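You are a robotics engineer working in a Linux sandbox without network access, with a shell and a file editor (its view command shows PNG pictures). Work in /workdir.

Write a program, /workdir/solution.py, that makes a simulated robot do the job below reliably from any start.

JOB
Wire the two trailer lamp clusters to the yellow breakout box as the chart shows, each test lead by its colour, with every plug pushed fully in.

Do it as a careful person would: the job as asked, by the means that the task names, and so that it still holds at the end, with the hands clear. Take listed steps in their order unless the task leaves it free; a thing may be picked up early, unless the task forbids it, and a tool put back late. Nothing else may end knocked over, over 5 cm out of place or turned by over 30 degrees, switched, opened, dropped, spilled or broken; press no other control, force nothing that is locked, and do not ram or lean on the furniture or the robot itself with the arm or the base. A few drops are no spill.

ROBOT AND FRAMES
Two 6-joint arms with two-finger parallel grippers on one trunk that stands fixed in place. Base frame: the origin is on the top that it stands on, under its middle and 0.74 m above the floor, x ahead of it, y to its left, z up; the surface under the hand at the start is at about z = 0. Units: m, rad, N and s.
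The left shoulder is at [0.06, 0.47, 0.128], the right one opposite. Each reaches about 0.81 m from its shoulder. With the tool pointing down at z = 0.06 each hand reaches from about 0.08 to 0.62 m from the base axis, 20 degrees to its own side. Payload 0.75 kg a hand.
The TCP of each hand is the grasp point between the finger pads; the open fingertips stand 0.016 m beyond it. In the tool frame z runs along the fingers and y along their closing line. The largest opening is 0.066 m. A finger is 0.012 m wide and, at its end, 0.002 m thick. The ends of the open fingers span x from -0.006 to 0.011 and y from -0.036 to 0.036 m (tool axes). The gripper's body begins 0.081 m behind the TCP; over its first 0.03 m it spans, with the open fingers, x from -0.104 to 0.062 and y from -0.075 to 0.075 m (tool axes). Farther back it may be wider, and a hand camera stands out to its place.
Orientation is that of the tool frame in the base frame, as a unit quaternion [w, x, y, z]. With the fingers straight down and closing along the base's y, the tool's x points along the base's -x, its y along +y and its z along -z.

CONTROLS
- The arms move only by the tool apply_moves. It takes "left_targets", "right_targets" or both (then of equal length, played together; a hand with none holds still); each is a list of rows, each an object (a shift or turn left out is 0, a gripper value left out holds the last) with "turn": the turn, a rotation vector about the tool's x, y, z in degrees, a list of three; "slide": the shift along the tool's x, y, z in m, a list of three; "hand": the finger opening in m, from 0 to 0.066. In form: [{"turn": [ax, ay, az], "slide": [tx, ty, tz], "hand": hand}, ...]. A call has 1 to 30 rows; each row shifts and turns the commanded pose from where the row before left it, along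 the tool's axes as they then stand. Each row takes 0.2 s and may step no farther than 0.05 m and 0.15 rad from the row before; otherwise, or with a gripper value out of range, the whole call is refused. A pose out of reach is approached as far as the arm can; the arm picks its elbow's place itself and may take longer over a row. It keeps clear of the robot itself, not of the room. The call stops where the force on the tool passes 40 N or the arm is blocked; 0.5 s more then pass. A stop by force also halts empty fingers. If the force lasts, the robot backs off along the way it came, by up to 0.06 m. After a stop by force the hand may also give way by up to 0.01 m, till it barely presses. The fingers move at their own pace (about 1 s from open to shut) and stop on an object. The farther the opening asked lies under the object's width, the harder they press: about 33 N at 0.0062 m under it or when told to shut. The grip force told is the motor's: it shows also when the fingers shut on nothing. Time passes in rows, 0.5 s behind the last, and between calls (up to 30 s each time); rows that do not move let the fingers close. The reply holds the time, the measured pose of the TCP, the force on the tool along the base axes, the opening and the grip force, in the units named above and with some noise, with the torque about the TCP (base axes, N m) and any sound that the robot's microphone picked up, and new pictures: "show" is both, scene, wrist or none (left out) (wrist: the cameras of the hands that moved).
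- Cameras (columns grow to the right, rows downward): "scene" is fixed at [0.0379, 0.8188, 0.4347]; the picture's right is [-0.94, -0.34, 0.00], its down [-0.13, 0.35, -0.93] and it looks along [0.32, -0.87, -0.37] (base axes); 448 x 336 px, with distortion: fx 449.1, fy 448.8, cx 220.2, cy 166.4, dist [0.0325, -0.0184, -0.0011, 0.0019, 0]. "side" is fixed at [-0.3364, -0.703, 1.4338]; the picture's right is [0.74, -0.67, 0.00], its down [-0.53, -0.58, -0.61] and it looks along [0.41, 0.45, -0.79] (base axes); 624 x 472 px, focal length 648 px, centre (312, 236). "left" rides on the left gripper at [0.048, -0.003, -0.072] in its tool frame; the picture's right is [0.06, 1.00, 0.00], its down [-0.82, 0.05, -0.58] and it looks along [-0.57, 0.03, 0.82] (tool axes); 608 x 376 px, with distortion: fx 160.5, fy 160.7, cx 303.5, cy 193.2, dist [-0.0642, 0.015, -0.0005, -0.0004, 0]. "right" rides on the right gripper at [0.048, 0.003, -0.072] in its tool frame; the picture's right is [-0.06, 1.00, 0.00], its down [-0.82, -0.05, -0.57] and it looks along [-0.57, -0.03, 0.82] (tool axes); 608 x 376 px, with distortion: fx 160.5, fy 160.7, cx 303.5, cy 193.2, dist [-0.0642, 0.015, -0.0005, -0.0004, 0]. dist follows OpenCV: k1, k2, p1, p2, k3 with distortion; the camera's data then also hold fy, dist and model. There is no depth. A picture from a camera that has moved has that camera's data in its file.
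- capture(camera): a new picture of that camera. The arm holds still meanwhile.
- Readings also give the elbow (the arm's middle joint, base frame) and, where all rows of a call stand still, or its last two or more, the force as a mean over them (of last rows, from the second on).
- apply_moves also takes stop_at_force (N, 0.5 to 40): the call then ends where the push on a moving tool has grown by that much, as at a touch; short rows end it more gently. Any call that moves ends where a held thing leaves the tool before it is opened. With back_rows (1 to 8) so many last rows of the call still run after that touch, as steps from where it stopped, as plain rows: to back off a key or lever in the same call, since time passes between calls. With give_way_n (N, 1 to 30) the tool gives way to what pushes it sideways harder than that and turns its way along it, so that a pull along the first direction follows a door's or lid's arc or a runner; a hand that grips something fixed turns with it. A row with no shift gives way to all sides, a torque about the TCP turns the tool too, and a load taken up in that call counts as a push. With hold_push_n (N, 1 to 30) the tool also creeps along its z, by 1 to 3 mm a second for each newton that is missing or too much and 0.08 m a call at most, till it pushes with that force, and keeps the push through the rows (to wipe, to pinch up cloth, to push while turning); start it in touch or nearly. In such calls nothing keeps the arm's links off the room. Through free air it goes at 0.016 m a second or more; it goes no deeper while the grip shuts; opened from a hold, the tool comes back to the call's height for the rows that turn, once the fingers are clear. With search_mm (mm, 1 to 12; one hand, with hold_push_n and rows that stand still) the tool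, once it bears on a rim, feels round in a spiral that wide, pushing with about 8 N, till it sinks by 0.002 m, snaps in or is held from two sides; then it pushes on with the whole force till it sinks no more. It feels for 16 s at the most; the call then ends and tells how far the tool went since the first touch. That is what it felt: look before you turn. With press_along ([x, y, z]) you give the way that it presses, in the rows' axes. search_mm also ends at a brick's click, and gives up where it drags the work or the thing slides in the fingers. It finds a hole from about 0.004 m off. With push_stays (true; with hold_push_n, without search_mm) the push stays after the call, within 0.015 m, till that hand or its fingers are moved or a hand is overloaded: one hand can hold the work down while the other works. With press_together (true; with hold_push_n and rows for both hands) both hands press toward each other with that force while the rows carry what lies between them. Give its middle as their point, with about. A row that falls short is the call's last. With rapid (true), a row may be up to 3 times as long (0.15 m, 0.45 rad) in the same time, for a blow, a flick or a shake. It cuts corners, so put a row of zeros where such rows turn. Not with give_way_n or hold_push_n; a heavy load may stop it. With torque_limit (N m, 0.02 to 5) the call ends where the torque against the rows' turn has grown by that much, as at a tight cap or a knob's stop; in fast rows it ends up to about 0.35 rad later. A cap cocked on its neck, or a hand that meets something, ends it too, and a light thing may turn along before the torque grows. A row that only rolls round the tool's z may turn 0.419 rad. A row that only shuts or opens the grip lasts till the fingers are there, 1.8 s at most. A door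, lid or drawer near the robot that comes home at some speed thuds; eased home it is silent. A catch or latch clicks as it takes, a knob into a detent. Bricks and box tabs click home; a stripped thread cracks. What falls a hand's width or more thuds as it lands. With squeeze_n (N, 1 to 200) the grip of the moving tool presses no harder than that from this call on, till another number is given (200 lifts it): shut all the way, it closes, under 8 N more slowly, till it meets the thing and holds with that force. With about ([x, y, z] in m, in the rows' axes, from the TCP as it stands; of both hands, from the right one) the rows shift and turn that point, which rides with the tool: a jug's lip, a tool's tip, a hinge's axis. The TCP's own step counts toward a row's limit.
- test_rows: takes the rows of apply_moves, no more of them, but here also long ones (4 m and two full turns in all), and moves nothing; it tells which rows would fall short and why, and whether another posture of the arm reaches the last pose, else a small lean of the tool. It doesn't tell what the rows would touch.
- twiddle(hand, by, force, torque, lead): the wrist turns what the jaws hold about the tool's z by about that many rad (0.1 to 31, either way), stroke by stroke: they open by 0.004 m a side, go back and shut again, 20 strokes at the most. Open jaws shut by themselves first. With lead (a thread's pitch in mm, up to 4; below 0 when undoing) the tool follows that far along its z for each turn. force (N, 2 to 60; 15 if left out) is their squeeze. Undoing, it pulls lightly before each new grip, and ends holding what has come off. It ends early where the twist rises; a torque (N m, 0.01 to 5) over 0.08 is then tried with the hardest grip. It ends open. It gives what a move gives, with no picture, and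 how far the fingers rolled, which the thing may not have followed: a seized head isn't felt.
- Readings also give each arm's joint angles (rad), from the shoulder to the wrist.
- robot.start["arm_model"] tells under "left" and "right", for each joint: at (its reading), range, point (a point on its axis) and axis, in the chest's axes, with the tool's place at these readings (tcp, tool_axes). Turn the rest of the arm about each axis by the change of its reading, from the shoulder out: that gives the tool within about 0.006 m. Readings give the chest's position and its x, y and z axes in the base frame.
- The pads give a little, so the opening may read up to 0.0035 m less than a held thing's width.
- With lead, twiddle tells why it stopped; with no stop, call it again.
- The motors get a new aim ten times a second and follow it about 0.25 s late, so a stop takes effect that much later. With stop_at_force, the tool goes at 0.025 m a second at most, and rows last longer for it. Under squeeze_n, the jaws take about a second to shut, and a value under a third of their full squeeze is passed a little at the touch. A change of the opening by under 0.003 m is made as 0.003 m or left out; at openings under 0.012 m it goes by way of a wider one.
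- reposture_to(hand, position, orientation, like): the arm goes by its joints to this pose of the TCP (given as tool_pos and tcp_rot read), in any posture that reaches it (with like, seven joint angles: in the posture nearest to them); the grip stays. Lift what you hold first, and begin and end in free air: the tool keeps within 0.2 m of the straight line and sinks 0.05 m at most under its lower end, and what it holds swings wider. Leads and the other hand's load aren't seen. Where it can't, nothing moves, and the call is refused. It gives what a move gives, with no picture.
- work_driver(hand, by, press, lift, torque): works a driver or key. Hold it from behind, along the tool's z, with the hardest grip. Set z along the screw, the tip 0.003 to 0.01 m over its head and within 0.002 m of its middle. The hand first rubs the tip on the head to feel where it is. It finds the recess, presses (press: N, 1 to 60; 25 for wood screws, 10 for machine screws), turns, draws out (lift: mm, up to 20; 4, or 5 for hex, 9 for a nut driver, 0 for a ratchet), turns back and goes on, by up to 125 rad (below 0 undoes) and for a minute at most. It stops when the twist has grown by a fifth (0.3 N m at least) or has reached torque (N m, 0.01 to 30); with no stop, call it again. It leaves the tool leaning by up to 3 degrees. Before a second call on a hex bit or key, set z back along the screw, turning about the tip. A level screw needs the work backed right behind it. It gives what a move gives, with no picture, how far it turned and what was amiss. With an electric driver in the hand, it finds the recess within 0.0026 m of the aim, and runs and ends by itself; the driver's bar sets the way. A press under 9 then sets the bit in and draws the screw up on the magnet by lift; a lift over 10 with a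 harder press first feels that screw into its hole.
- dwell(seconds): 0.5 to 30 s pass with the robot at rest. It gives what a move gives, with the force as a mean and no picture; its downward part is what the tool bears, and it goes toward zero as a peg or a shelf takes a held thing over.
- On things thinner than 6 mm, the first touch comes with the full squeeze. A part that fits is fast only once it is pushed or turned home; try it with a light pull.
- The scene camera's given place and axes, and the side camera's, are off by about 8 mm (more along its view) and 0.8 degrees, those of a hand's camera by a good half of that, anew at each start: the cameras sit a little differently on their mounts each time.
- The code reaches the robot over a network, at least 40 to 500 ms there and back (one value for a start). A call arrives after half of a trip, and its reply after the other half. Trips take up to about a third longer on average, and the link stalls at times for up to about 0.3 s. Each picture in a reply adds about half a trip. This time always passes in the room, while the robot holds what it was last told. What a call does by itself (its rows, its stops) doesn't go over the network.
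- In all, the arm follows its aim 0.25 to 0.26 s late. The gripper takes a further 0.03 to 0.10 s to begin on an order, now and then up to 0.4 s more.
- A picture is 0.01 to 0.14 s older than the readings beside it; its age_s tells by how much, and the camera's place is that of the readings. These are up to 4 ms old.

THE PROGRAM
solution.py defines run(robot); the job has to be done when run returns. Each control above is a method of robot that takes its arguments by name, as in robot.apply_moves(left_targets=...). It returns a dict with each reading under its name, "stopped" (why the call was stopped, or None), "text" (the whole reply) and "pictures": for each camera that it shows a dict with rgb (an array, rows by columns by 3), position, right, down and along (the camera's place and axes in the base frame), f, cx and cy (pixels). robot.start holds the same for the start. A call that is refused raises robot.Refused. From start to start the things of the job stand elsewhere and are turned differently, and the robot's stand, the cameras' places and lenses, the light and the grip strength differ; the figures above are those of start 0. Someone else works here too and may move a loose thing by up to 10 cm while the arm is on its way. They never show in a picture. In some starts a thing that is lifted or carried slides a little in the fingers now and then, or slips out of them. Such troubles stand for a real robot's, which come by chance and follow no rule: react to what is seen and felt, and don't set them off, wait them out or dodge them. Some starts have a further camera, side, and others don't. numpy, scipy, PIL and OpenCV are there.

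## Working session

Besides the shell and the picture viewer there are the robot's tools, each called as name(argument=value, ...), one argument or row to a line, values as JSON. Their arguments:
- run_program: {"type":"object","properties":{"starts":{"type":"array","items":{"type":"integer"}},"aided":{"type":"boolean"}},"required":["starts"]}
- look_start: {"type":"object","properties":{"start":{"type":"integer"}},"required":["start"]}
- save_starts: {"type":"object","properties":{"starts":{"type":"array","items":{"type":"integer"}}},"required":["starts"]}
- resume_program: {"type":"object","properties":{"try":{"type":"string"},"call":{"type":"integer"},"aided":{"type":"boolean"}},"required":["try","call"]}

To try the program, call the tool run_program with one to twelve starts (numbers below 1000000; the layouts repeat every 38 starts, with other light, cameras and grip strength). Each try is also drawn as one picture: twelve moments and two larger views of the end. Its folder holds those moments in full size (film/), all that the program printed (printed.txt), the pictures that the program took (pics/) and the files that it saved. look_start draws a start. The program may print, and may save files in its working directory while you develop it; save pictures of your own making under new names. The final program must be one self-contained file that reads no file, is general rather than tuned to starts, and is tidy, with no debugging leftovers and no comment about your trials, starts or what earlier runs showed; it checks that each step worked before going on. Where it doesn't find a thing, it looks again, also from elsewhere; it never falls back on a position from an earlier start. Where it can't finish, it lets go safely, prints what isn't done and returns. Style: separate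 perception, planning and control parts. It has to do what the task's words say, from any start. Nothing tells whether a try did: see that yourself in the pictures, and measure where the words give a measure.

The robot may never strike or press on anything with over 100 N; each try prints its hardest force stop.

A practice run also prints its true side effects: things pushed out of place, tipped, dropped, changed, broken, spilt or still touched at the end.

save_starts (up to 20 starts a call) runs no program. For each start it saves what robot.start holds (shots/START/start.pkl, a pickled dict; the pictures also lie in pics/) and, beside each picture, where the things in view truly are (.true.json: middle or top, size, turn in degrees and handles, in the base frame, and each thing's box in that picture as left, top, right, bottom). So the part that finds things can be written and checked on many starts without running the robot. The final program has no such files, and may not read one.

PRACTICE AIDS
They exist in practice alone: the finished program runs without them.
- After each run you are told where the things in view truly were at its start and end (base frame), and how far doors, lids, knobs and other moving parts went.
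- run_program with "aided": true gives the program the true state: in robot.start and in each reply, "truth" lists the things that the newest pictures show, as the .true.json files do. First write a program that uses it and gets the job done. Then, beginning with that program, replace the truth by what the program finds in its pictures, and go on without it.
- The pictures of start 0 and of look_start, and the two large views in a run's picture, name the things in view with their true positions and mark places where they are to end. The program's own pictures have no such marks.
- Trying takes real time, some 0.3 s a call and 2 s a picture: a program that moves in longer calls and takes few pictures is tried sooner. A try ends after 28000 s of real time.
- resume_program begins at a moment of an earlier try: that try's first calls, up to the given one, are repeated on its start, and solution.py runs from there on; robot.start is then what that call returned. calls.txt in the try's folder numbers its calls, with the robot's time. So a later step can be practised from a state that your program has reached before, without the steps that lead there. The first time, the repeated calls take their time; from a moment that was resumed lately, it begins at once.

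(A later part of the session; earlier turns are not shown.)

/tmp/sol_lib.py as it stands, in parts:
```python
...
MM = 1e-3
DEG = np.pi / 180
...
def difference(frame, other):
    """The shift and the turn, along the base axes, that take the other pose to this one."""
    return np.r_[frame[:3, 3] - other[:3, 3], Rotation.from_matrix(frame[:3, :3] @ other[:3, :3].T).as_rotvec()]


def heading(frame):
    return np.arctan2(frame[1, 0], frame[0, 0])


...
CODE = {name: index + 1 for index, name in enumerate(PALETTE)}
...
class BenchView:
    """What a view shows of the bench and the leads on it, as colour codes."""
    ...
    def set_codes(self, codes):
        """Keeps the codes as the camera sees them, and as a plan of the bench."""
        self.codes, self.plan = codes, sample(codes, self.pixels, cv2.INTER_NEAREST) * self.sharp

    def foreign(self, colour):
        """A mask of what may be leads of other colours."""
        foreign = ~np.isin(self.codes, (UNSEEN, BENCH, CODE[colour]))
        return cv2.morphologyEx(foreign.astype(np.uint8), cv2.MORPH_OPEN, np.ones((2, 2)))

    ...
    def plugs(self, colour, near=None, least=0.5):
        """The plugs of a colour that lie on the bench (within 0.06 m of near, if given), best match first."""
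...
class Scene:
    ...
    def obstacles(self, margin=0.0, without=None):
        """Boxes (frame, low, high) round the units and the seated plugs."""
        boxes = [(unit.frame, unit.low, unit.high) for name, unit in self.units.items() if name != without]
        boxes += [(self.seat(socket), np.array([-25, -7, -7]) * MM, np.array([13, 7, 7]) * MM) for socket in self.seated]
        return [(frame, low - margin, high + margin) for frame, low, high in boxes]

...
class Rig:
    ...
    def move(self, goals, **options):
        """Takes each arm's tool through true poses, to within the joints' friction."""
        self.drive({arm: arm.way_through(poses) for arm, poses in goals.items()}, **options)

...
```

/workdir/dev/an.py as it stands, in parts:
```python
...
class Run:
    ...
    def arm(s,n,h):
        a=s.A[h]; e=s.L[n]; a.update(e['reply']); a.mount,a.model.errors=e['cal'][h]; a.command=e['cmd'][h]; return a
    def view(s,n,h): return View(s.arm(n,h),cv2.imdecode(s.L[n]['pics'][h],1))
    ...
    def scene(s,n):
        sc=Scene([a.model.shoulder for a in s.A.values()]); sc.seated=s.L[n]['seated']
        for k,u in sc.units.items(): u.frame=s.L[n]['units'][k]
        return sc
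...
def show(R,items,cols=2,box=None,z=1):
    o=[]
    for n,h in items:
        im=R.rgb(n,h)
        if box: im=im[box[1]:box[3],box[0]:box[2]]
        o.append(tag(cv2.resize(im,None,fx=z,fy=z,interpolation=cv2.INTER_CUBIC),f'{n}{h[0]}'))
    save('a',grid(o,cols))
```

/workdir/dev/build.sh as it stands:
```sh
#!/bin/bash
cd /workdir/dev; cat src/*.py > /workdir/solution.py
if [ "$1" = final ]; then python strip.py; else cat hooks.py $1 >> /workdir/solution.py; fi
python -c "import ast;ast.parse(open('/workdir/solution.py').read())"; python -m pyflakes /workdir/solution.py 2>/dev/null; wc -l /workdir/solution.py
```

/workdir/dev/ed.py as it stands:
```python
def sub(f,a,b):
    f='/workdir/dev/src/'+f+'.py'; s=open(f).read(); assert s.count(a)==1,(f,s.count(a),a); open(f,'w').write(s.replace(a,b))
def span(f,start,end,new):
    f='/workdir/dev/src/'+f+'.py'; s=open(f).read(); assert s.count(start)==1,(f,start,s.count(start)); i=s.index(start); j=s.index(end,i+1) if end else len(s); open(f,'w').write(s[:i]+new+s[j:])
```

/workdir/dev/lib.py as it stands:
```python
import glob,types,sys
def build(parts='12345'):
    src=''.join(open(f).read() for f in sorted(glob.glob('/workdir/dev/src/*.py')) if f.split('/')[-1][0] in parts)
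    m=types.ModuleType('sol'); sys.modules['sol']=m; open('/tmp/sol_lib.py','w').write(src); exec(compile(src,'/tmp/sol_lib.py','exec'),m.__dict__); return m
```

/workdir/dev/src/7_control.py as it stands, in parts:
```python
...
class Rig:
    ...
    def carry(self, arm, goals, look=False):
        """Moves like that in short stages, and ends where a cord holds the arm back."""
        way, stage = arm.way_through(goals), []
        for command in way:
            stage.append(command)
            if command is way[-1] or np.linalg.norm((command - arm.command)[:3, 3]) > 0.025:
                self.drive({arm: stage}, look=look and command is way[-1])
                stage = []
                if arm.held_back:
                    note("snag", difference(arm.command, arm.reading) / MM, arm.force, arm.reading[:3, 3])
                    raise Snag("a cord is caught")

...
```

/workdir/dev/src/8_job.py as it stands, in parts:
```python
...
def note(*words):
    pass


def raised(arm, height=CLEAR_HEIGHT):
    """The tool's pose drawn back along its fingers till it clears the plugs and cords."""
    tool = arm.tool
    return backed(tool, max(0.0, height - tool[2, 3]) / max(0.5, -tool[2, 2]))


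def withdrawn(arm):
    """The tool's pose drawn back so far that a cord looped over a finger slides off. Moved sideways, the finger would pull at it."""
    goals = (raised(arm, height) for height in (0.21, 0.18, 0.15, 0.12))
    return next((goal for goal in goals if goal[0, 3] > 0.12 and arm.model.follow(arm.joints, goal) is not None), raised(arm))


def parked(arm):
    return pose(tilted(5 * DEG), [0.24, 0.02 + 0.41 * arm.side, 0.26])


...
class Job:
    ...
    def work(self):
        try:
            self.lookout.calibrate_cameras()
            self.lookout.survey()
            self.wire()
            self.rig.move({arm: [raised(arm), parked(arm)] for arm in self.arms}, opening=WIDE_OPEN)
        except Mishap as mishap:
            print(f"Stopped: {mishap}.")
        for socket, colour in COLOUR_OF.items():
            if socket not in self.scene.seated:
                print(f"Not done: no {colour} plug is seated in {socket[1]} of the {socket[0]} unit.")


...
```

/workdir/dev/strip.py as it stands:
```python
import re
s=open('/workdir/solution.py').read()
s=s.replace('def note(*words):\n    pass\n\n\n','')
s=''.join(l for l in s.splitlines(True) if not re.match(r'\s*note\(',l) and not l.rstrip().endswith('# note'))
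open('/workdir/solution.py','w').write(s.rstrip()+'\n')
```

View /workdir/view/a.png

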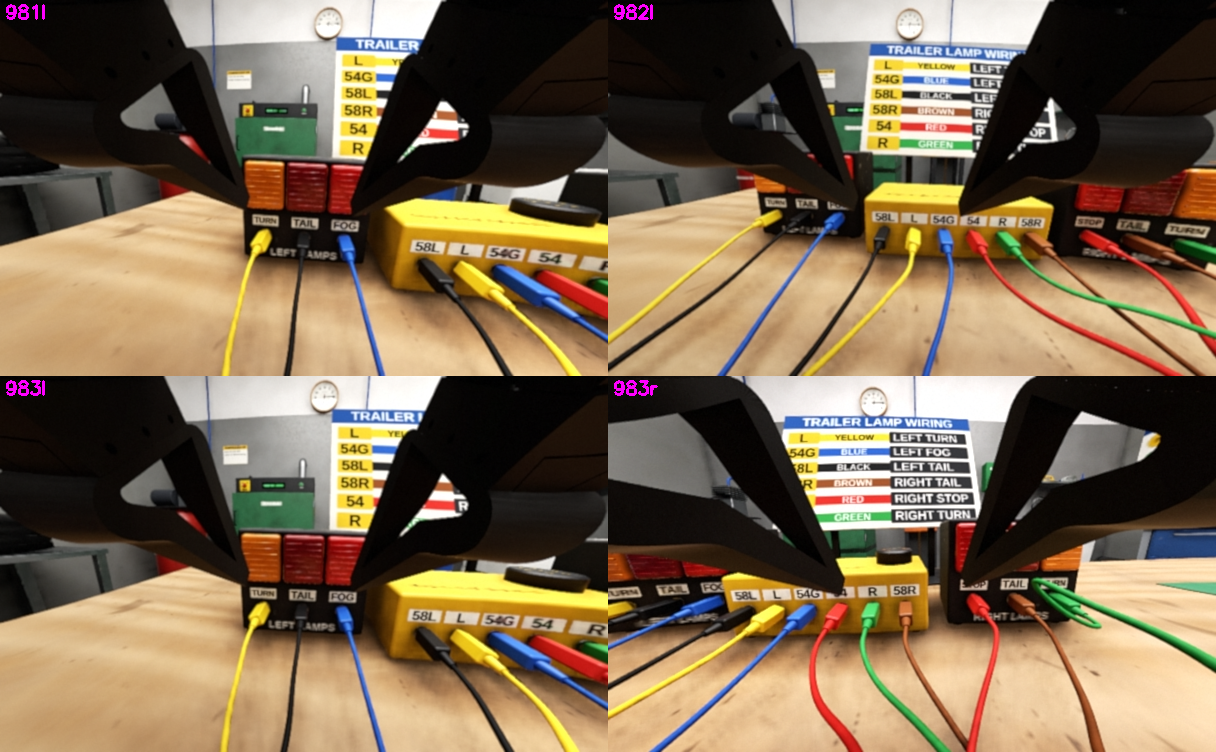

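```bash
cd /workdir/dev; cat > e.py <<'EOF'
from ed import *
sub('8_job','self.rig.move({arm: [raised(arm), parked(arm)]','self.rig.move({arm: [withdrawn(arm), parked(arm)]')
EOF
python e.py; cat > d7.py <<'EOF'
from an import *
np.set_printoptions(precision=3)
def unc(self,colour,k,k2,e):
    own = (self.codes == CODE[colour]).astype(np.uint8)
    bridged = cv2.morphologyEx(own, cv2.MORPH_CLOSE, cv2.getStructuringElement(cv2.MORPH_ELLIPSE, (e, e)))
    bench = copy(self); f=self.foreign(colour)
    c=np.where(cv2.dilate(f, np.ones((k, k))) > own, 0, self.codes); c=np.where(cv2.dilate(f,np.ones((k2,k2)))*bridged>0,CODE[colour],c).astype(np.uint8)
    bench.set_codes(c); return bench
for name in('051_start1020','053_start1020'):
  R=Run(name)
  for n in (19,20,21,22,23,24,25):
    if n>=len(R.L): continue
    v=R.view(n,'right'); b0=BenchView(v,R.scene(n).obstacles(3*MM)); o=[]
    for b in (b0,unc(b0,'red',5,5,13),unc(b0,'red',7,7,13),unc(b0,'red',3,9,13),unc(b0,'red',1,9,13),unc(b0,'red',1,9,21)):
        o.append([(round(heading(p.frame)/DEG),round(p.score,2)) for p in b.plugs('red',np.array([0.262,-0.059]),least=0.3)])
    print(n,o)
EOF
python d7.py
```

```text
19 [[], [(148, 0.56)], [(150, 0.57)], [(145, 0.59)], [(143, 0.62)], [(143, 0.62)]]
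20 [[], [(-30, 0.38)], [(-30, 0.4)], [(-29, 0.36)], [(-30, 0.37)], [(-30, 0.39)]]
21 [[(-29, 0.35)], [(-26, 0.35)], [(-26, 0.36)], [(-26, 0.34)], [(-28, 0.35)], [(-28, 0.35)]]
22 [[(-35, 0.5)], [(-32, 0.45)], [(-32, 0.46)], [(-30, 0.47)], [(-32, 0.5)], [(-32, 0.5)]]
23 [[], [(-32, 0.58)], [(-32, 0.6)], [(-32, 0.59)], [(-32, 0.59)], [(-32, 0.62)]]
24 [[], [], [], [], [], []]
19 [[], [(148, 0.56)], [(150, 0.57)], [(147, 0.6)], [(143, 0.62)], [(143, 0.65)]]
20 [[], [], [], [], [], []]
21 [[(-32, 0.37)], [(133, 0.33)], [(-28, 0.34)], [(-28, 0.35)], [(-29, 0.37)], [(-29, 0.37)]]
22 [[(-34, 0.5)], [(-30, 0.46)], [(-30, 0.47)], [(-30, 0.48)], [(-30, 0.51)], [(-30, 0.51)]]
23 [[], [(-32, 0.59)], [(-34, 0.59)], [(-32, 0.6)], [(-29, 0.59)], [(-29, 0.6)]]
24 [[], [], [], [], [], []]
25 [[], [(-31, 0.64)], [(-31, 0.67)], [(-31, 0.7)], [(-31, 0.72)], [(-31, 0.74)]]
```

```bash
cd /workdir/dev; cat > e.py <<'EOF'
from ed import *
sub('7_control','''                if arm.held_back:
                    note("snag", difference(arm.command, arm.reading) / MM, arm.force, arm.reading[:3, 3])''','''                if arm.load > 9:  # note
                    note("load", arm.load, arm.reading[:3, 3])  # note
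                if arm.held_back:
                    note("snag", difference(arm.command, arm.reading) / MM, arm.force, arm.reading[:3, 3])''')
EOF
python e.py; ./build.sh; df -h /workdir | tail -1
```

```text
2093 /workdir/solution.py
/dev/vda        252G  2.7G   79G   4% /
```

run_program(
  starts=[1017,1018,1020,1003,84,110,112,78],
  aided=true,
)

```text
start 1017: the program ran to its end; ended at 1944 s after 1155 calls; force stops 1, the hardest at 40 N; side effects: none; picture: runs/054_start1017/film.png
truly, at the start (base frame, m): yellow test lead middle [0.26, 0.087, 0.003]; yellow plug middle [0.367, 0.12, 0.007], turned -93.0 degrees; yellow plug middle [0.388, 0.077, 0.007], turned -86.0 degrees; blue test lead middle [0.242, -0.142, 0.003]; blue plug middle [0.35, -0.085, 0.007], turned -73.0 degrees; blue plug middle [0.363, -0.131, 0.007], turned -78.0 degrees; black test lead middle [0.224, 0.291, 0.003]; black plug middle [0.344, 0.307, 0.007], turned -94.0 degrees; black plug middle [0.34, 0.257, 0.007], turned -94.0 degrees; brown test lead middle [0.275, 0.187, 0.003]; brown plug middle [0.395, 0.208, 0.007], turned -92.0 degrees; brown plug middle [0.393, 0.158, 0.007], turned -92.0 degrees; red test lead middle [0.263, -0.189, 0.003]; red plug middle [0.384, -0.211, 0.007], turned -102.0 degrees; red plug middle [0.361, -0.255, 0.007], turned -112.0 degrees; green test lead middle [0.254, 0.039, 0.003]
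truly, at the end (base frame, m): yellow test lead middle [0.34, 0.203, 0.019]; yellow plug middle [0.433, 0.099, 0.036], turned 91.0 degrees; yellow plug middle [0.458, 0.306, 0.036], turned -94.0 degrees; blue test lead middle [0.341, 0.112, 0.018]; blue plug middle [0.434, 0.065, 0.036], turned 102.0 degrees; blue plug middle [0.452, 0.214, 0.036], turned 86.0 degrees; black test lead middle [0.337, 0.195, 0.014]; black plug middle [0.455, 0.26, 0.036], turned -94.0 degrees; black plug middle [0.432, 0.132, 0.036], turned -88.0 degrees; brown test lead middle [0.361, -0.131, 0.024]; brown plug middle [0.462, -0.162, 0.036], turned -87.0 degrees; brown plug middle [0.436, -0.038, 0.036], turned -87.0 degrees; red test lead middle [0.334, -0.05, 0.021]; red plug middle [0.459, -0.116, 0.036], turned 93.0 degrees; red plug middle [0.434, 0.031, 0.036], turned 92.0 degrees; green test lead middle [0.345, -0.117, 0.017]
Trying anew: a cord is caught.
Trying anew: a cord is caught.
Trying anew: a cord is caught.
Trying anew: a cord is caught.
Trying anew: a cord is caught.
Trying anew: stopped in row 2 (left hand): the force on the tool passed its limit at 40 N (the readings are from after the stop); the commanded pose is now the measured one.
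Trying anew: the blue plug is not held well.
Trying anew: a cord is caught.
seated 12 steps 22 pushes 12 mishaps 8 calls 1155 t 1943.5 cpu 344

start 1018: the program ran to its end; ended at 1363 s after 792 calls; force stops 0; side effects: none; picture: runs/054_start1018/film.png
truly, at the start (base frame, m): yellow test lead middle [0.245, 0.136, 0.003]; yellow plug middle [0.356, 0.13, 0.007], turned -109.0 degrees; yellow plug middle [0.361, 0.08, 0.007], turned -105.0 degrees; blue test lead middle [0.213, -0.038, 0.004]; blue plug middle [0.329, -0.071, 0.007], turned -111.0 degrees; blue plug middle [0.307, -0.114, 0.007], turned -115.0 degrees; black test lead middle [0.203, 0.228, 0.017]; black plug middle [0.286, 0.308, 0.007], turned -78.0 degrees; black plug middle [0.316, 0.269, 0.007], turned 15.0 degrees; brown test lead middle [0.262, 0.198, 0.003]; brown plug middle [0.389, 0.221, 0.007], turned -91.0 degrees; brown plug middle [0.371, 0.174, 0.007], turned -91.0 degrees; red test lead middle [0.235, -0.19, 0.003]; red plug middle [0.351, -0.155, 0.007], turned -85.0 degrees; red plug middle [0.356, -0.205, 0.007], turned -85.0 degrees; green test lead middle [0.274, -0.02, 0.003]
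truly, at the end (base frame, m): yellow test lead middle [0.327, 0.201, 0.018]; yellow plug middle [0.434, 0.301, 0.036], turned -85.0 degrees; yellow plug middle [0.436, 0.101, 0.036], turned -89.0 degrees; blue test lead middle [0.339, 0.133, 0.02]; blue plug middle [0.437, 0.068, 0.036], turned 161.0 degrees; blue plug middle [0.441, 0.21, 0.036], turned -85.0 degrees; black test lead middle [0.33, 0.187, 0.023]; black plug middle [0.438, 0.256, 0.036], turned 125.0 degrees; black plug middle [0.437, 0.135, 0.036], turned 90.0 degrees; brown test lead middle [0.339, -0.106, 0.029]; brown plug middle [0.436, -0.035, 0.036], turned -90.0 degrees; brown plug middle [0.437, -0.155, 0.036], turned -92.0 degrees; red test lead middle [0.323, -0.036, 0.018]; red plug middle [0.436, 0.033, 0.036], turned -90.0 degrees; red plug middle [0.437, -0.109, 0.036], turned -90.0 degrees; green test lead middle [0.33, -0.104, 0.016]
seated 12 steps 12 pushes 12 mishaps 0 calls 792 t 1363.2 cpu 176

start 1020: the program ran to its end; ended at 2978 s after 1525 calls; force stops 2, the hardest at 40 N; side effects: none; picture: runs/054_start1020/film.png
truly, at the start (base frame, m): yellow test lead middle [0.192, 0.211, 0.003]; yellow plug middle [0.313, 0.221, 0.007], turned -97.0 degrees; yellow plug middle [0.306, 0.171, 0.007], turned -97.0 degrees; blue test lead middle [0.151, -0.007, 0.003]; blue plug middle [0.267, 0.03, 0.007], turned -84.0 degrees; blue plug middle [0.272, -0.02, 0.007], turned -84.0 degrees; black test lead middle [0.246, 0.494, 0.003]; black plug middle [0.355, 0.443, 0.007], turned -127.0 degrees; black plug middle [0.325, 0.403, 0.007], turned -127.0 degrees; brown test lead middle [0.215, 0.31, 0.003]; brown plug middle [0.332, 0.34,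 0.007], turned -88.0 degrees; brown plug middle [0.334, 0.29, 0.007], turned -88.0 degrees; red test lead middle [0.115, -0.099, 0.003]; red plug middle [0.229, -0.057, 0.007], turned -82.0 degrees; red plug middle [0.236, -0.107, 0.007], turned -82.0 degrees; green test lead middle [0.237, 0.108, 0.003]
truly, at the end (base frame, m): yellow test lead middle [0.315, 0.273, 0.023]; yellow plug middle [0.415, 0.398, 0.036], turned -85.0 degrees; yellow plug middle [0.382, 0.208, 0.036], turned 64.0 degrees; blue test lead middle [0.3, 0.241, 0.025]; blue plug middle [0.38, 0.174, 0.036], turned -94.0 degrees; blue plug middle [0.419, 0.306, 0.036], turned -84.0 degrees; black test lead middle [0.298, 0.319, 0.032]; black plug middle [0.385, 0.242, 0.036], turned -91.0 degrees; black plug middle [0.417, 0.352, 0.036], turned -87.0 degrees; brown test lead middle [0.267, 0.028, 0.026]; brown plug middle [0.373, 0.072, 0.036], turned -94.0 degrees; brown plug middle [0.378, -0.035, 0.036], turned -104.0 degrees; red test lead middle [0.297, 0.123, 0.022]; red plug middle [0.389, 0.01, 0.036], turned 76.0 degrees; red plug middle [0.378, 0.14, 0.036], turned 86.0 degrees; green test lead middle [0.263, 0.022, 0.016]
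Trying anew: a cord is caught.
Trying anew: a cord is caught.
Trying anew: the yellow plug was not where it could be gripped.
Trying anew: a cord is caught.
Trying anew: a pose was out of reach.
Trying anew: a cord is caught.
Trying anew: stopped in row 4 (left hand): the force on the tool passed its limit at 40 N (the readings are from after the stop); the commanded pose is now the measured one.
Trying anew: stopped in row 1 (left hand): the held thing left the tool; the commanded pose is now the measured one.
Trying anew: a cord is caught.
Trying anew: stopped in row 1 (left hand): the held thing left the tool; the commanded pose is now the measured one.
Trying anew: stopped in row 1 (left hand): the held thing left the tool; the commanded pose is now the measured one.
Trying anew: stopped in row 2 (left hand): the held thing left the tool; the commanded pose is now the measured one.
Trying anew: a cord is caught.
Trying anew: a cord is caught.
Trying anew: stopped in row 1 (left hand): the force on the tool passed its limit at 40 N (the readings are from after the stop); the commanded pose is now the measured one.
Trying anew: the grip on the black plug is not clean.
Trying anew: the grip on the black plug is not clean.
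Trying anew: the grip on the black plug is not clean.
Trying anew: the grip on the black plug is not clean.
Trying anew: the grip on the black plug is not clean.
seated 12 steps 38 pushes 13 mishaps 20 calls 1525 t 2978.2 cpu 422

start 1003: the program ran to its end; ended at 1341 s after 859 calls; force stops 0; side effects: none; picture: runs/054_start1003/film.png
truly, at the start (base frame, m): yellow test lead middle [0.262, 0.054, 0.003]; yellow plug middle [0.373, 0.109, 0.007], turned -73.0 degrees; yellow plug middle [0.379, 0.063, 0.007], turned -70.0 degrees; blue test lead middle [0.267, -0.058, 0.003]; blue plug middle [0.384, -0.066, 0.007], turned -104.0 degrees; blue plug middle [0.378, -0.113, 0.007], turned -108.0 degrees; black test lead middle [0.258, 0.267, 0.003]; black plug middle [0.369, 0.316, 0.007], turned -78.0 degrees; black plug middle [0.379, 0.267, 0.007], turned -78.0 degrees; brown test lead middle [0.23, 0.161, 0.003]; brown plug middle [0.343, 0.202, 0.007], turned -82.0 degrees; brown plug middle [0.351, 0.153, 0.007], turned -82.0 degrees; red test lead middle [0.261, -0.208, 0.003]; red plug middle [0.381, -0.192, 0.007], turned -95.0 degrees; red plug middle [0.377, -0.242, 0.007], turned -95.0 degrees; green test lead middle [0.271, 0.0, 0.003]
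truly, at the end (base frame, m): yellow test lead middle [0.337, 0.199, 0.021]; yellow plug middle [0.437, 0.102, 0.036], turned 90.0 degrees; yellow plug middle [0.447, 0.303, 0.036], turned -89.0 degrees; blue test lead middle [0.332, 0.137, 0.031]; blue plug middle [0.437, 0.067, 0.036], turned 90.0 degrees; blue plug middle [0.448, 0.211, 0.036], turned -89.0 degrees; black test lead middle [0.328, 0.206, 0.017]; black plug middle [0.448, 0.257, 0.036], turned -89.0 degrees; black plug middle [0.437, 0.135, 0.036], turned -90.0 degrees; brown test lead middle [0.347, -0.087, 0.03]; brown plug middle [0.437, -0.035, 0.036], turned 93.0 degrees; brown plug middle [0.439, -0.164, 0.036], turned -89.0 degrees; red test lead middle [0.327, -0.057, 0.021]; red plug middle [0.437, 0.034, 0.036], turned -91.0 degrees; red plug middle [0.438, -0.118, 0.036], turned -88.0 degrees; green test lead middle [0.344, -0.095, 0.033]
seated 12 steps 12 pushes 14 mishaps 0 calls 859 t 1340.9 cpu 182

start 84: the program ran to its end; ended at 1332 s after 814 calls; force stops 0; side effects: none; picture: runs/054_start84/film.png
truly, at the start (base frame, m): yellow test lead middle [0.226, 0.119, 0.003]; yellow plug middle [0.347, 0.124, 0.007], turned -100.0 degrees; yellow plug middle [0.339, 0.075, 0.007], turned -100.0 degrees; blue test lead middle [0.199, -0.071, 0.003]; blue plug middle [0.321, -0.064, 0.007], turned -99.0 degrees; blue plug middle [0.311, -0.12, 0.007], turned -99.0 degrees; black test lead middle [0.286, 0.388, 0.003]; black plug middle [0.406, 0.375, 0.007], turned -108.0 degrees; black plug middle [0.391, 0.327, 0.007], turned -108.0 degrees; brown test lead middle [0.231, 0.225, 0.003]; brown plug middle [0.352, 0.225, 0.007], turned -102.0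 degrees; brown plug middle [0.341, 0.176, 0.007], turned -102.0 degrees; red test lead middle [0.265, -0.131, 0.003]; red plug middle [0.383, -0.103, 0.007], turned -92.0 degrees; red plug middle [0.384, -0.153, 0.007], turned -89.0 degrees; green test lead middle [0.289, -0.022, 0.002]
truly, at the end (base frame, m): yellow test lead middle [0.333, 0.197, 0.024]; yellow plug middle [0.436, 0.101, 0.036], turned 90.0 degrees; yellow plug middle [0.441, 0.301, 0.036], turned -87.0 degrees; blue test lead middle [0.339, 0.135, 0.02]; blue plug middle [0.437, 0.067, 0.036], turned 168.0 degrees; blue plug middle [0.446, 0.209, 0.036], turned -87.0 degrees; black test lead middle [0.326, 0.198, 0.02]; black plug middle [0.444, 0.255, 0.036], turned -87.0 degrees; black plug middle [0.437, 0.135, 0.037], turned -90.0 degrees; brown test lead middle [0.402, -0.117, 0.016]; brown plug middle [0.437, -0.035, 0.036], turned -90.0 degrees; brown plug middle [0.441, -0.16, 0.037], turned 153.0 degrees; red test lead middle [0.338, -0.036, 0.025]; red plug middle [0.446, -0.114, 0.036], turned -95.0 degrees; red plug middle [0.437, 0.033, 0.036], turned -9.0 degrees; green test lead middle [0.33, -0.1, 0.016]
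seated 12 steps 13 pushes 12 mishaps 0 calls 814 t 1332.2 cpu 176

start 110: the program ran to its end; ended at 1295 s after 816 calls; force stops 0; side effects: none; picture: runs/054_start110/film.png
truly, at the start (base frame, m): yellow test lead middle [0.274, 0.06, 0.003]; yellow plug middle [0.392, 0.086, 0.007], turned -89.0 degrees; yellow plug middle [0.393, 0.036, 0.007], turned -89.0 degrees; blue test lead middle [0.202, -0.172, 0.003]; blue plug middle [0.307, -0.111, 0.007], turned -71.0 degrees; blue plug middle [0.323, -0.158, 0.007], turned -71.0 degrees; black test lead middle [0.174, 0.256, 0.003]; black plug middle [0.294, 0.259, 0.007], turned -100.0 degrees; black plug middle [0.286, 0.21, 0.007], turned -102.0 degrees; brown test lead middle [0.263, 0.214, 0.003]; brown plug middle [0.383, 0.202, 0.007], turned -107.0 degrees; brown plug middle [0.368, 0.154, 0.007], turned -107.0 degrees; red test lead middle [0.232, -0.261, 0.003]; red plug middle [0.344, -0.215, 0.007], turned -80.0 degrees; red plug middle [0.353, -0.264, 0.007], turned -80.0 degrees; green test lead middle [0.285, -0.108, 0.003]
truly, at the end (base frame, m): yellow test lead middle [0.33, 0.153, 0.017]; yellow plug middle [0.437, 0.251, 0.036], turned -90.0 degrees; yellow plug middle [0.437, 0.051, 0.036], turned -90.0 degrees; blue test lead middle [0.323, 0.088, 0.016]; blue plug middle [0.437, 0.159, 0.036], turned -90.0 degrees; blue plug middle [0.436, 0.017, 0.036], turned -90.0 degrees; black test lead middle [0.329, 0.148, 0.029]; black plug middle [0.437, 0.085, 0.036], turned -90.0 degrees; black plug middle [0.437, 0.205, 0.036], turned 92.0 degrees; brown test lead middle [0.345, -0.157, 0.023]; brown plug middle [0.437, -0.085, 0.036], turned 90.0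 degrees; brown plug middle [0.456, -0.213, 0.036], turned 94.0 degrees; red test lead middle [0.335, -0.095, 0.013]; red plug middle [0.437, -0.017, 0.036], turned -90.0 degrees; red plug middle [0.453, -0.167, 0.036], turned -87.0 degrees; green test lead middle [0.343, -0.162, 0.019]
seated 12 steps 13 pushes 12 mishaps 0 calls 816 t 1295.0 cpu 172

start 112: the program ran to its end; ended at 1657 s after 859 calls; force stops 0; side effects: none; picture: runs/054_start112/film.png
truly, at the start (base frame, m): yellow test lead middle [0.275, 0.103, 0.003]; yellow plug middle [0.398, 0.109, 0.007], turned -100.0 degrees; yellow plug middle [0.387, 0.06, 0.007], turned -100.0 degrees; blue test lead middle [0.255, -0.113, 0.004]; blue plug middle [0.361, -0.053, 0.007], turned -76.0 degrees; blue plug middle [0.38, -0.116, 0.007], turned -78.0 degrees; black test lead middle [0.192, 0.165, 0.003]; black plug middle [0.309, 0.202, 0.007], turned -84.0 degrees; black plug middle [0.311, 0.148, 0.007], turned -88.0 degrees; brown test lead middle [0.27, 0.221, 0.003]; brown plug middle [0.391, 0.228, 0.007], turned -98.0 degrees; brown plug middle [0.384, 0.178, 0.007], turned -98.0 degrees; red test lead middle [0.294, -0.127, 0.003]; red plug middle [0.405, -0.177, 0.007], turned -126.0 degrees; red plug middle [0.374, -0.217, 0.007], turned -127.0 degrees; green test lead middle [0.263, 0.0, 0.003]
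truly, at the end (base frame, m): yellow test lead middle [0.333, 0.198, 0.022]; yellow plug middle [0.444, 0.106, 0.036], turned 89.0 degrees; yellow plug middle [0.437, 0.301, 0.036], turned -90.0 degrees; blue test lead middle [0.406, 0.165, 0.016]; blue plug middle [0.437, 0.209, 0.036], turned -90.0 degrees; blue plug middle [0.444, 0.072, 0.036], turned -91.0 degrees; black test lead middle [0.326, 0.2, 0.017]; black plug middle [0.437, 0.255, 0.036], turned -90.0 degrees; black plug middle [0.445, 0.14, 0.036], turned -91.0 degrees; brown test lead middle [0.35, -0.104, 0.022]; brown plug middle [0.459, -0.152, 0.036], turned -89.0 degrees; brown plug middle [0.441, -0.03, 0.036], turned -91.0 degrees; red test lead middle [0.347, -0.033, 0.021]; red plug middle [0.458, -0.106, 0.036], turned 90.0 degrees; red plug middle [0.444, 0.038, 0.036], turned -90.0 degrees; green test lead middle [0.345, -0.103, 0.016]
Trying anew: the blue plug was not where it could be gripped.
Trying anew: the blue plug was not where it could be gripped.
seated 12 steps 15 pushes 12 mishaps 2 calls 859 t 1657.3 cpu 357

start 78: the program ran to its end; ended at 1421 s after 841 calls; force stops 0; side effects: none; picture: runs/054_start78/film.png
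truly, at the start (base frame, m): yellow test lead middle [0.221, 0.095, 0.003]; yellow plug middle [0.339, 0.119, 0.007], turned -88.0 degrees; yellow plug middle [0.341, 0.07, 0.007], turned -90.0 degrees; blue test lead middle [0.262, -0.089, 0.003]; blue plug middle [0.38, -0.062, 0.007], turned -89.0 degrees; blue plug middle [0.381, -0.112, 0.007], turned -89.0 degrees; black test lead middle [0.281, 0.248, 0.003]; black plug middle [0.36, 0.34, 0.007], turned -52.0 degrees; black plug middle [0.39, 0.301, 0.007], turned -52.0 degrees; brown test lead middle [0.215, 0.144, 0.003]; brown plug middle [0.309, 0.221, 0.007], turned -61.0 degrees; brown plug middle [0.329, 0.181, 0.007], turned -65.0 degrees; red test lead middle [0.217, -0.172, 0.003]; red plug middle [0.337, -0.158, 0.007], turned -95.0 degrees; red plug middle [0.333, -0.208, 0.007], turned -95.0 degrees; green test lead middle [0.253, -0.01, 0.003]
truly, at the end (base frame, m): yellow test lead middle [0.335, 0.212, 0.018]; yellow plug middle [0.43, 0.106, 0.036], turned 89.0 degrees; yellow plug middle [0.452, 0.313, 0.036], turned 92.0 degrees; blue test lead middle [0.343, 0.167, 0.023]; blue plug middle [0.429, 0.072, 0.036], turned -91.0 degrees; blue plug middle [0.455, 0.221, 0.036], turned 91.0 degrees; black test lead middle [0.328, 0.21, 0.019]; black plug middle [0.454, 0.267, 0.036], turned -88.0 degrees; black plug middle [0.43, 0.14, 0.036], turned -91.0 degrees; brown test lead middle [0.319, -0.094, 0.018]; brown plug middle [0.429, -0.03, 0.036], turned -90.0 degrees; brown plug middle [0.437, -0.155, 0.036], turned -90.0 degrees; red test lead middle [0.32, -0.036, 0.017]; red plug middle [0.429, 0.038, 0.036], turned -90.0 degrees; red plug middle [0.437, -0.109, 0.036], turned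 -90.0 degrees; green test lead middle [0.327, -0.104, 0.016]
seated 12 steps 12 pushes 13 mishaps 0 calls 841 t 1420.9 cpu 260
```

```bash
cd /workdir/runs; for r in 1017 1020; do echo == $r; grep -E "STEP|MISHAP|load|snag|MISSING|HEARD|refind" 054_start$r/notes.txt | cut -c1-150; done; echo; grep -E "load|MISSING" 054_start{1018,1003,84,110,112,78}/notes.txt
```

```text
== 1017
16 t75 STEP brown left (box,58R) (0.395,0.159) -2 (30,0,0) (10,32) 3.3 0 (0.335,0.16)
96 t213 STEP brown right (right,TAIL) (0.311,0.138) 25 (30,0,0) (-0,24) -17.6 0.118 False
159 t303 STEP black left (left,TAIL) (0.347,0.308) -4 (30,0,0) (0,24) 0.152 0 (0.336,0.16)
241 t440 STEP black left (box,58L) (0.342,0.164) -33 (30,0,0) (0,24) -20 0 False
297 t523 STEP yellow left (left,TURN) (0.394,0.08) 5 (30,0,0) (0,24) 0.0282 0 (0.336,0.1)
385 t685 STEP yellow left (box,L) (0.338,0.092) -46 (30,0,0) (0,24) -18.5 0.0731 False
447 t788 STEP blue left (left,FOG) (0.353,-0.0875) 12 (30,-20,0) (0,-24) 3.03 0.126 (0.32,0.06)
462 t811 load 10.5 (0.398,-0.0708,0.117)
463 t812 load 17.7 (0.408,-0.0699,0.142)
463 t812 snag (-6.16,-3.33,63,-75,-64.4,-28.1) (5.1,-9.4,-17.5) (0.408,-0.0699,0.142)
472 t822 MISHAP a cord is caught
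478 t847 STEP blue left (box,54G) (0.347,-0.0865) -3 (30,0,0) (0,24) 2.07 0 (0.35,0.21)
494 t869 load 13 (0.403,-0.0749,0.158)
494 t869 snag (-1.35,0.555,46.7,-62.5,-44,-15.6) (6.5,-16.9,-12.1) (0.403,-0.0749,0.158)
503 t879 MISHAP a cord is caught
509 t904 STEP blue left (box,54G) (0.339,-0.0848) -8 (38,0,0) (0,24) 4.16 0.00418 (0.35,0.21)
526 t928 load 11.4 (0.404,-0.0749,0.159)
527 t929 load 18.9 (0.406,-0.0758,0.172)
527 t929 snag (-4.04,1.33,62.7,-84.1,-63.5,-17.9) (4.2,-10.1,-18.1) (0.406,-0.0758,0.172)
537 t940 MISHAP a cord is caught
543 t964 STEP blue left (left,FOG) (0.367,-0.13) -6 (38,-20,0) (0,-24) 4.34 0.192 (0.32,0.06)
560 t988 load 9.37 (0.406,-0.12,0.189)
561 t989 load 14.6 (0.415,-0.116,0.2)
561 t989 snag (-12.5,-3.64,63.7,-68.8,-80.5,-39.1) (-4.8,20.9,-16.9) (0.415,-0.116,0.2)
571 t1000 MISHAP a cord is caught
577 t1026 STEP blue left (left,FOG) (0.389,-0.0702) 23 (38,-20,0) (0,-24) 0.513 0 (0.32,0.06)
593 t1049 load 14.7 (0.402,-0.0638,0.194)
593 t1049 snag (-0.559,3.7,47.9,-59.6,-49.2,-21.9) (7.3,-27.6,-11.6) (0.402,-0.0638,0.194)
602 t1060 MISHAP a cord is caught
608 t1084 STEP blue left (box,54G) (0.385,-0.0693) -10 (30,0,0) (0,24) 2.07 0 (0.35,0.21)
640 t1123 MISHAP stopped in row 2 (left hand): the force on the tool passed its limit at 40 N (the readings are from after the stop); the commanded po
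648 t1145 STEP blue right (box,54G) (0.441,-0.14) -28 (30,0,0) (-10,-32) 3.81 0.118 (0.335,-0.03)
701 t1236 STEP blue left (box,54G) (0.331,-0.034) -47 (30,0,0) (0,24) -20 0 False
762 t1332 STEP blue left (left,FOG) (0.341,0.0655) 1 (30,0,0) (0,-24) -19.6 0.0188 False
796 t1371 MISHAP the blue plug is not held well
802 t1393 STEP blue left (left,FOG) (0.346,0.199) 27 (30,0,0) (0,-24) -20 0 False
856 t1474 STEP red right (right,STOP) (0.404,-0.224) -84 (30,20,0) (-0,-24) 1.14 0.0303 (0.335,-0.000521)
909 t1570 STEP red left (box,54) (0.342,-0.0045) 11 (30,0,0) (0,24) -19.7 0.0136 False
959 t1647 STEP red right (right,STOP) (0.341,-0.095) -24 (30,0,0) (-0,-24) -19.2 0.0418 False
1013 t1728 STEP green right (box,R) (0.411,-0.0275) -66 (30,40,0) (-0,-24) 0.743 0 (0.336,-0.21)
1025 t1745 load 9.55 (0.384,-0.0185,0.0507)
1025 t1745 snag (6.2,4.57,42.9,61.5,-64.4,8.26) (6.7,22,-12.3) (0.384,-0.0185,0.0507)
1033 t1754 MISHAP a cord is caught
1039 t1773 STEP green right (right,TURN) (0.41,-0.02) -23 (30,0,0) (-0,24) 2.17 0 (0.351,-0.0201)
1105 t1872 STEP green right (box,R) (0.37,-0.041) 13 (30,0,0) (-0,-24) -20 0 False
== 1020
24 t134 STEP blue left (box,54G) (0.267,0.027) 6 (30,0,0) (0,-24) 0.81 0.00313 (0.272,0.256)
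96 t280 STEP blue left (left,FOG) (0.286,0.267) 42 (30,0,0) (10,32) -19 0.0418 False
153 t389 STEP green right (right,TURN) (0.357,0.0755) -4 (30,0,0) (-0,-24) 0.22 0 (0.287,0.0559)
225 t537 STEP green left (box,R) (0.305,0.0375) 15 (30,0,0) (0,24) -20 0 False
292 t665 STEP red left (box,54) (0.235,-0.111) 8 (30,-20,0) (0,-24) 0.825 0.0209 (0.302,-0.0142)
342 t770 STEP red left (box,54) (0.29,0.106) -1 (30,0,0) (0,-24) -19.7 0.0157 False
399 t883 STEP red right (right,STOP) (0.292,-0.029) -26 (30,0,0) (-0,-24) -19.6 0.0209 False
449 t977 STEP brown left (box,58R) (0.335,0.336) 2 (30,0,0) (0,24) 0.204 0 (0.302,-0.034)
518 t1112 STEP brown right (right,TAIL) (0.315,-0.007) -5 (30,0,0) (-0,-24) -16.5 0.177 False
545 t1161 STEP brown right (right,TAIL) (0.32,-0.045) -4 (30,0,0) (-0,-24) -20 0 False
587 t1236 STEP yellow left (left,TURN) (0.315,0.217) -8 (30,0,0) (0,24) 0.401 0.00731 (0.243,0.197)
603 t1274 load 23.5 (0.343,0.222,0.189)
603 t1274 snag (1.98,0.0622,26.5,-60,-54,1.1) (4,-5.2,-21.7) (0.343,0.222,0.189)
613 t1288 MISHAP a cord is caught
615 t1295 STEP yellow left (left,TURN) (0.28,0.126) -73 (30,0,0) (0,24) 1.79 0.0784 (0.273,0.177)
631 t1326 load 14.3 (0.343,0.125,0.192)
631 t1326 snag (2.3,0.256,23.7,-43.9,-41.3,3.75) (0.8,-4.7,-13.5) (0.343,0.125,0.192)
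641 t1341 MISHAP a cord is caught
643 t1348 STEP yellow left (left,TURN) (0.28,0.13) -78 (38,0,0) (0,24) 2.21 0 (0.273,0.177)
649 t1364 MISHAP the yellow plug was not where it could be gripped
651 t1372 STEP yellow left (left,TURN) (0.308,0.233) 40 (38,0,0) (0,24) 2.22 0 (0.273,0.177)
668 t1402 load 10.8 (0.345,0.215,0.2)
669 t1403 load 20.2 (0.344,0.215,0.223)
669 t1403 snag (1.15,-0.958,23.2,-45.3,-48.9,-5.42) (2.1,-3.7,-18.8) (0.344,0.215,0.223)
679 t1418 MISHAP a cord is caught
681 t1425 STEP yellow left (left,TURN) (0.265,0.268) 98 (30,0,0) (0,24) 0.431 0.00522 (0.318,0.217)
759 t1557 MISHAP a pose was out of reach
763 t1569 STEP yellow left (box,L) (0.3,0.122) -4 (15,0,0) (to,(0.288,0.00673)) -12 0 False
780 t1600 snag (-15.4,-12.6,8.5,-34,-4.18,-29.5) (0.4,15.4,0.3) (0.228,0.0253,0.0734)
789 t1612 MISHAP a cord is caught
791 t1620 STEP yellow left (box,L) (0.285,0.216) -57 (15,0,0) (to,(0.318,0.217)) -11.5 0.0606 False
816 t1668 STEP yellow left (box,L) (0.284,0.112) 36 (30,0,0) (0,-24) -20 0 False
836 t1704 load 13.3 (0.267,0.151,0.142)
836 t1704 snag (-16.7,-14.6,8.75,-29.7,1.21,-46) (5.5,12,-13.9) (0.267,0.151,0.142)
846 t1718 MISHAP stopped in row 4 (left hand): the force on the tool passed its limit at 40 N (the readings are from after the stop); the commanded po
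850 t1729 STEP yellow left (box,L) (0.276,0.172) 42 (30,0,0) (0,-24) -19.7 0.0167 False
859 t1749 MISHAP stopped in row 1 (left hand): the held thing left the tool; the commanded pose is now the measured one
863 t1759 STEP yellow left (box,L) (0.268,0.119) 13 (38,0,0) (0,-24) -17.9 0.00418 False
880 t1792 snag (-4.24,10,3.84,14.5,9.86,-16.2) (19.6,-25.7,-7.9) (0.268,0.226,0.095)
889 t1805 MISHAP a cord is caught
893 t1826 STEP yellow left (box,L) (0.27,0.18) 39 (38,0,0) (0,-24) -16.7 0.0627 False
904 t1850 MISHAP stopped in row 1 (left hand): the held thing left the tool; the commanded pose is now the measured one
908 t1861 STEP yellow left (box,L) (0.27,0.17) 31 (15,0,0) (to,(0.318,0.217)) -12.6 0.0094 False
915 t1881 MISHAP stopped in row 1 (left hand): the held thing left the tool; the commanded pose is now the measured one
919 t1893 STEP yellow left (box,L) (0.26,0.119) 12 (15,0,0) (to,(0.288,0.0267)) -11.5 0.0293 False
946 t1945 STEP yellow left (box,L) (0.25,0.127) 16 (30,0,0) (0,-24) -19 0.0512 False
998 t2037 STEP yellow left (left,TURN) (0.26,0.038) -91 (30,0,0) (0,24) -18.4 0.0784 False
1011 t2062 HEARD thud
1015 t2068 MISHAP stopped in row 2 (left hand): the held thing left the tool; the commanded pose is now the measured one
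1019 t2078 STEP yellow left (left,TURN) (0.257,0.0985) -96 (30,0,0) (0,24) -20 0 False
1047 t2132 STEP yellow left (left,TURN) (0.285,0.103) -27 (30,0,0) (0,24) -20 0 False
1062 t2161 snag (-12.6,-4.22,8.64,-30.6,14.8,0.527) (18.2,-16.6,-11.1) (0.268,0.176,0.103)
1072 t2174 MISHAP a cord is caught
1074 t2182 STEP yellow left (left,TURN) (0.284,0.109) -52 (30,20,0) (0,24) -17.7 0 False
1088 t2207 load 9.28 (0.265,0.195,0.124)
1088 t2207 snag (-4.61,2.98,6.93,-0.914,8.86,-10.1) (14,-19.8,-11.1) (0.265,0.195,0.124)
1098 t2220 MISHAP a cord is caught
1100 t2228 STEP yellow left (left,TURN) (0.279,0.107) -48 (15,0,0) (to,(0.285,0.0286)) -11 0.00836 False
1128 t2277 STEP yellow left (left,TURN) (0.261,0.0295) -24 (30,0,0) (0,24) -16.3 0.187 False
1163 t2329 MISHAP stopped in row 1 (left hand): the force on the tool passed its limit at 40 N (the readings are from after the stop); the commanded p
1167 t2338 refind right (1,0) (-11.7,21.3)
1168 t2345 STEP yellow left (left,TURN) (0.295,-0.014) -15 (30,0,0) (0,24) -19.8 0.0104 False
1238 t2474 STEP black left (left,TAIL) (0.328,0.399) -35 (30,0,0) (0,24) 0.477 0 (0.292,0.149)
1321 t2633 STEP black left (box,58L) (0.32,0.163) -46 (30,20,0) (0,-24) -13.2 0.321 False
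1347 t2672 MISHAP the grip on the black plug is not clean
1349 t2679 STEP black left (box,58L) (0.306,0.142) -33 (30,0,0) (0,-24) -18 0 False
1376 t2718 MISHAP the grip on the black plug is not clean
1378 t2725 STEP black left (box,58L) (0.2,0.189) -13 (30,0,0) (0,-24) -20 0 False
1402 t2761 MISHAP the grip on the black plug is not clean
1404 t2768 STEP black left (box,58L) (0.22,0.219) -4 (30,0,0) (0,-24) -20 0 False
1428 t2803 MISHAP the grip on the black plug is not clean
1430 t2810 STEP black left (box,58L) (0.203,0.19) -14 (38,0,0) (0,-24) -18 0 False
1456 t2848 MISHAP the grip on the black plug is not clean
1458 t2855 STEP black left (box,58L) (0.295,0.138) 0 (38,0,0) (0,-24) -18 0 False

054_start1018/notes.txt:163 t331 load 10.3 (0.393,0.0012,0.457)
054_start1018/notes.txt:404 t727 load 9.07 (0.387,0.223,0.192)
054_start84/notes.txt:701 t1159 load 9.01 (0.384,0.377,0.196)
054_start84/notes.txt:709 t1166 load 11.3 (0.393,0.372,0.475)
054_start110/notes.txt:599 t971 load 10.9 (0.397,0.0773,0.464)
```

```bash
cd /workdir/dev; cat > d12.py <<'EOF'
from an import *
R=Run('052_start1018')
show(R,[(n,'right') for n in (103,105,107,109,111,113,143,145,147)],3,(130,20,480,330),1.2)
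R=Run('054_start1017')
for n in list(range(459,464))+list(range(490,495))+list(range(556,562))+list(range(589,594))+list(range(620,641)):
    a=R.arm(n,'left'); t=a.tool; print(n,t[:3,3]*100,'tilt %.0f'%(np.arccos(-t[2,2])/DEG),'yaw %.0f'%(np.arctan2(t[1,2],t[0,2])/DEG),a.opening,round(a.load,1))
R=Run('054_start1020')
for n in list(range(599,604))+list(range(627,632))+list(range(664,670)):
    a=R.arm(n,'left'); t=a.tool; print(n,t[:3,3]*100,'tilt %.0f'%(np.arccos(-t[2,2])/DEG),'yaw %.0f'%(np.arctan2(t[1,2],t[0,2])/DEG),a.opening,round(a.load,1))
EOF
python d12.py | paste - -
```

```text
Traceback (most recent call last):
  File "/workdir/dev/d12.py", line 3, in <module>
    show(R,[(n,'right') for n in (103,105,107,109,111,113,143,145,147)],3,(130,20,480,330),1.2)
    ~~~~^^^^^^^^^^^^^^^^^^^^^^^^^^^^^^^^^^^^^^^^^^^^^^^^^^^^^^^^^^^^^^^^^^^^^^^^^^^^^^^^^^^^^^^
  File "/workdir/dev/an.py", line 24, in show
    im=R.rgb(n,h)
  File "/workdir/dev/an.py", line 11, in rgb
    def rgb(s,n,h): return cv2.imdecode(s.L[n]['pics'][h],1)[::-1,::-1].copy()
                                        ~~~~~~~~~~~~~~^^^
KeyError: 'right'
```

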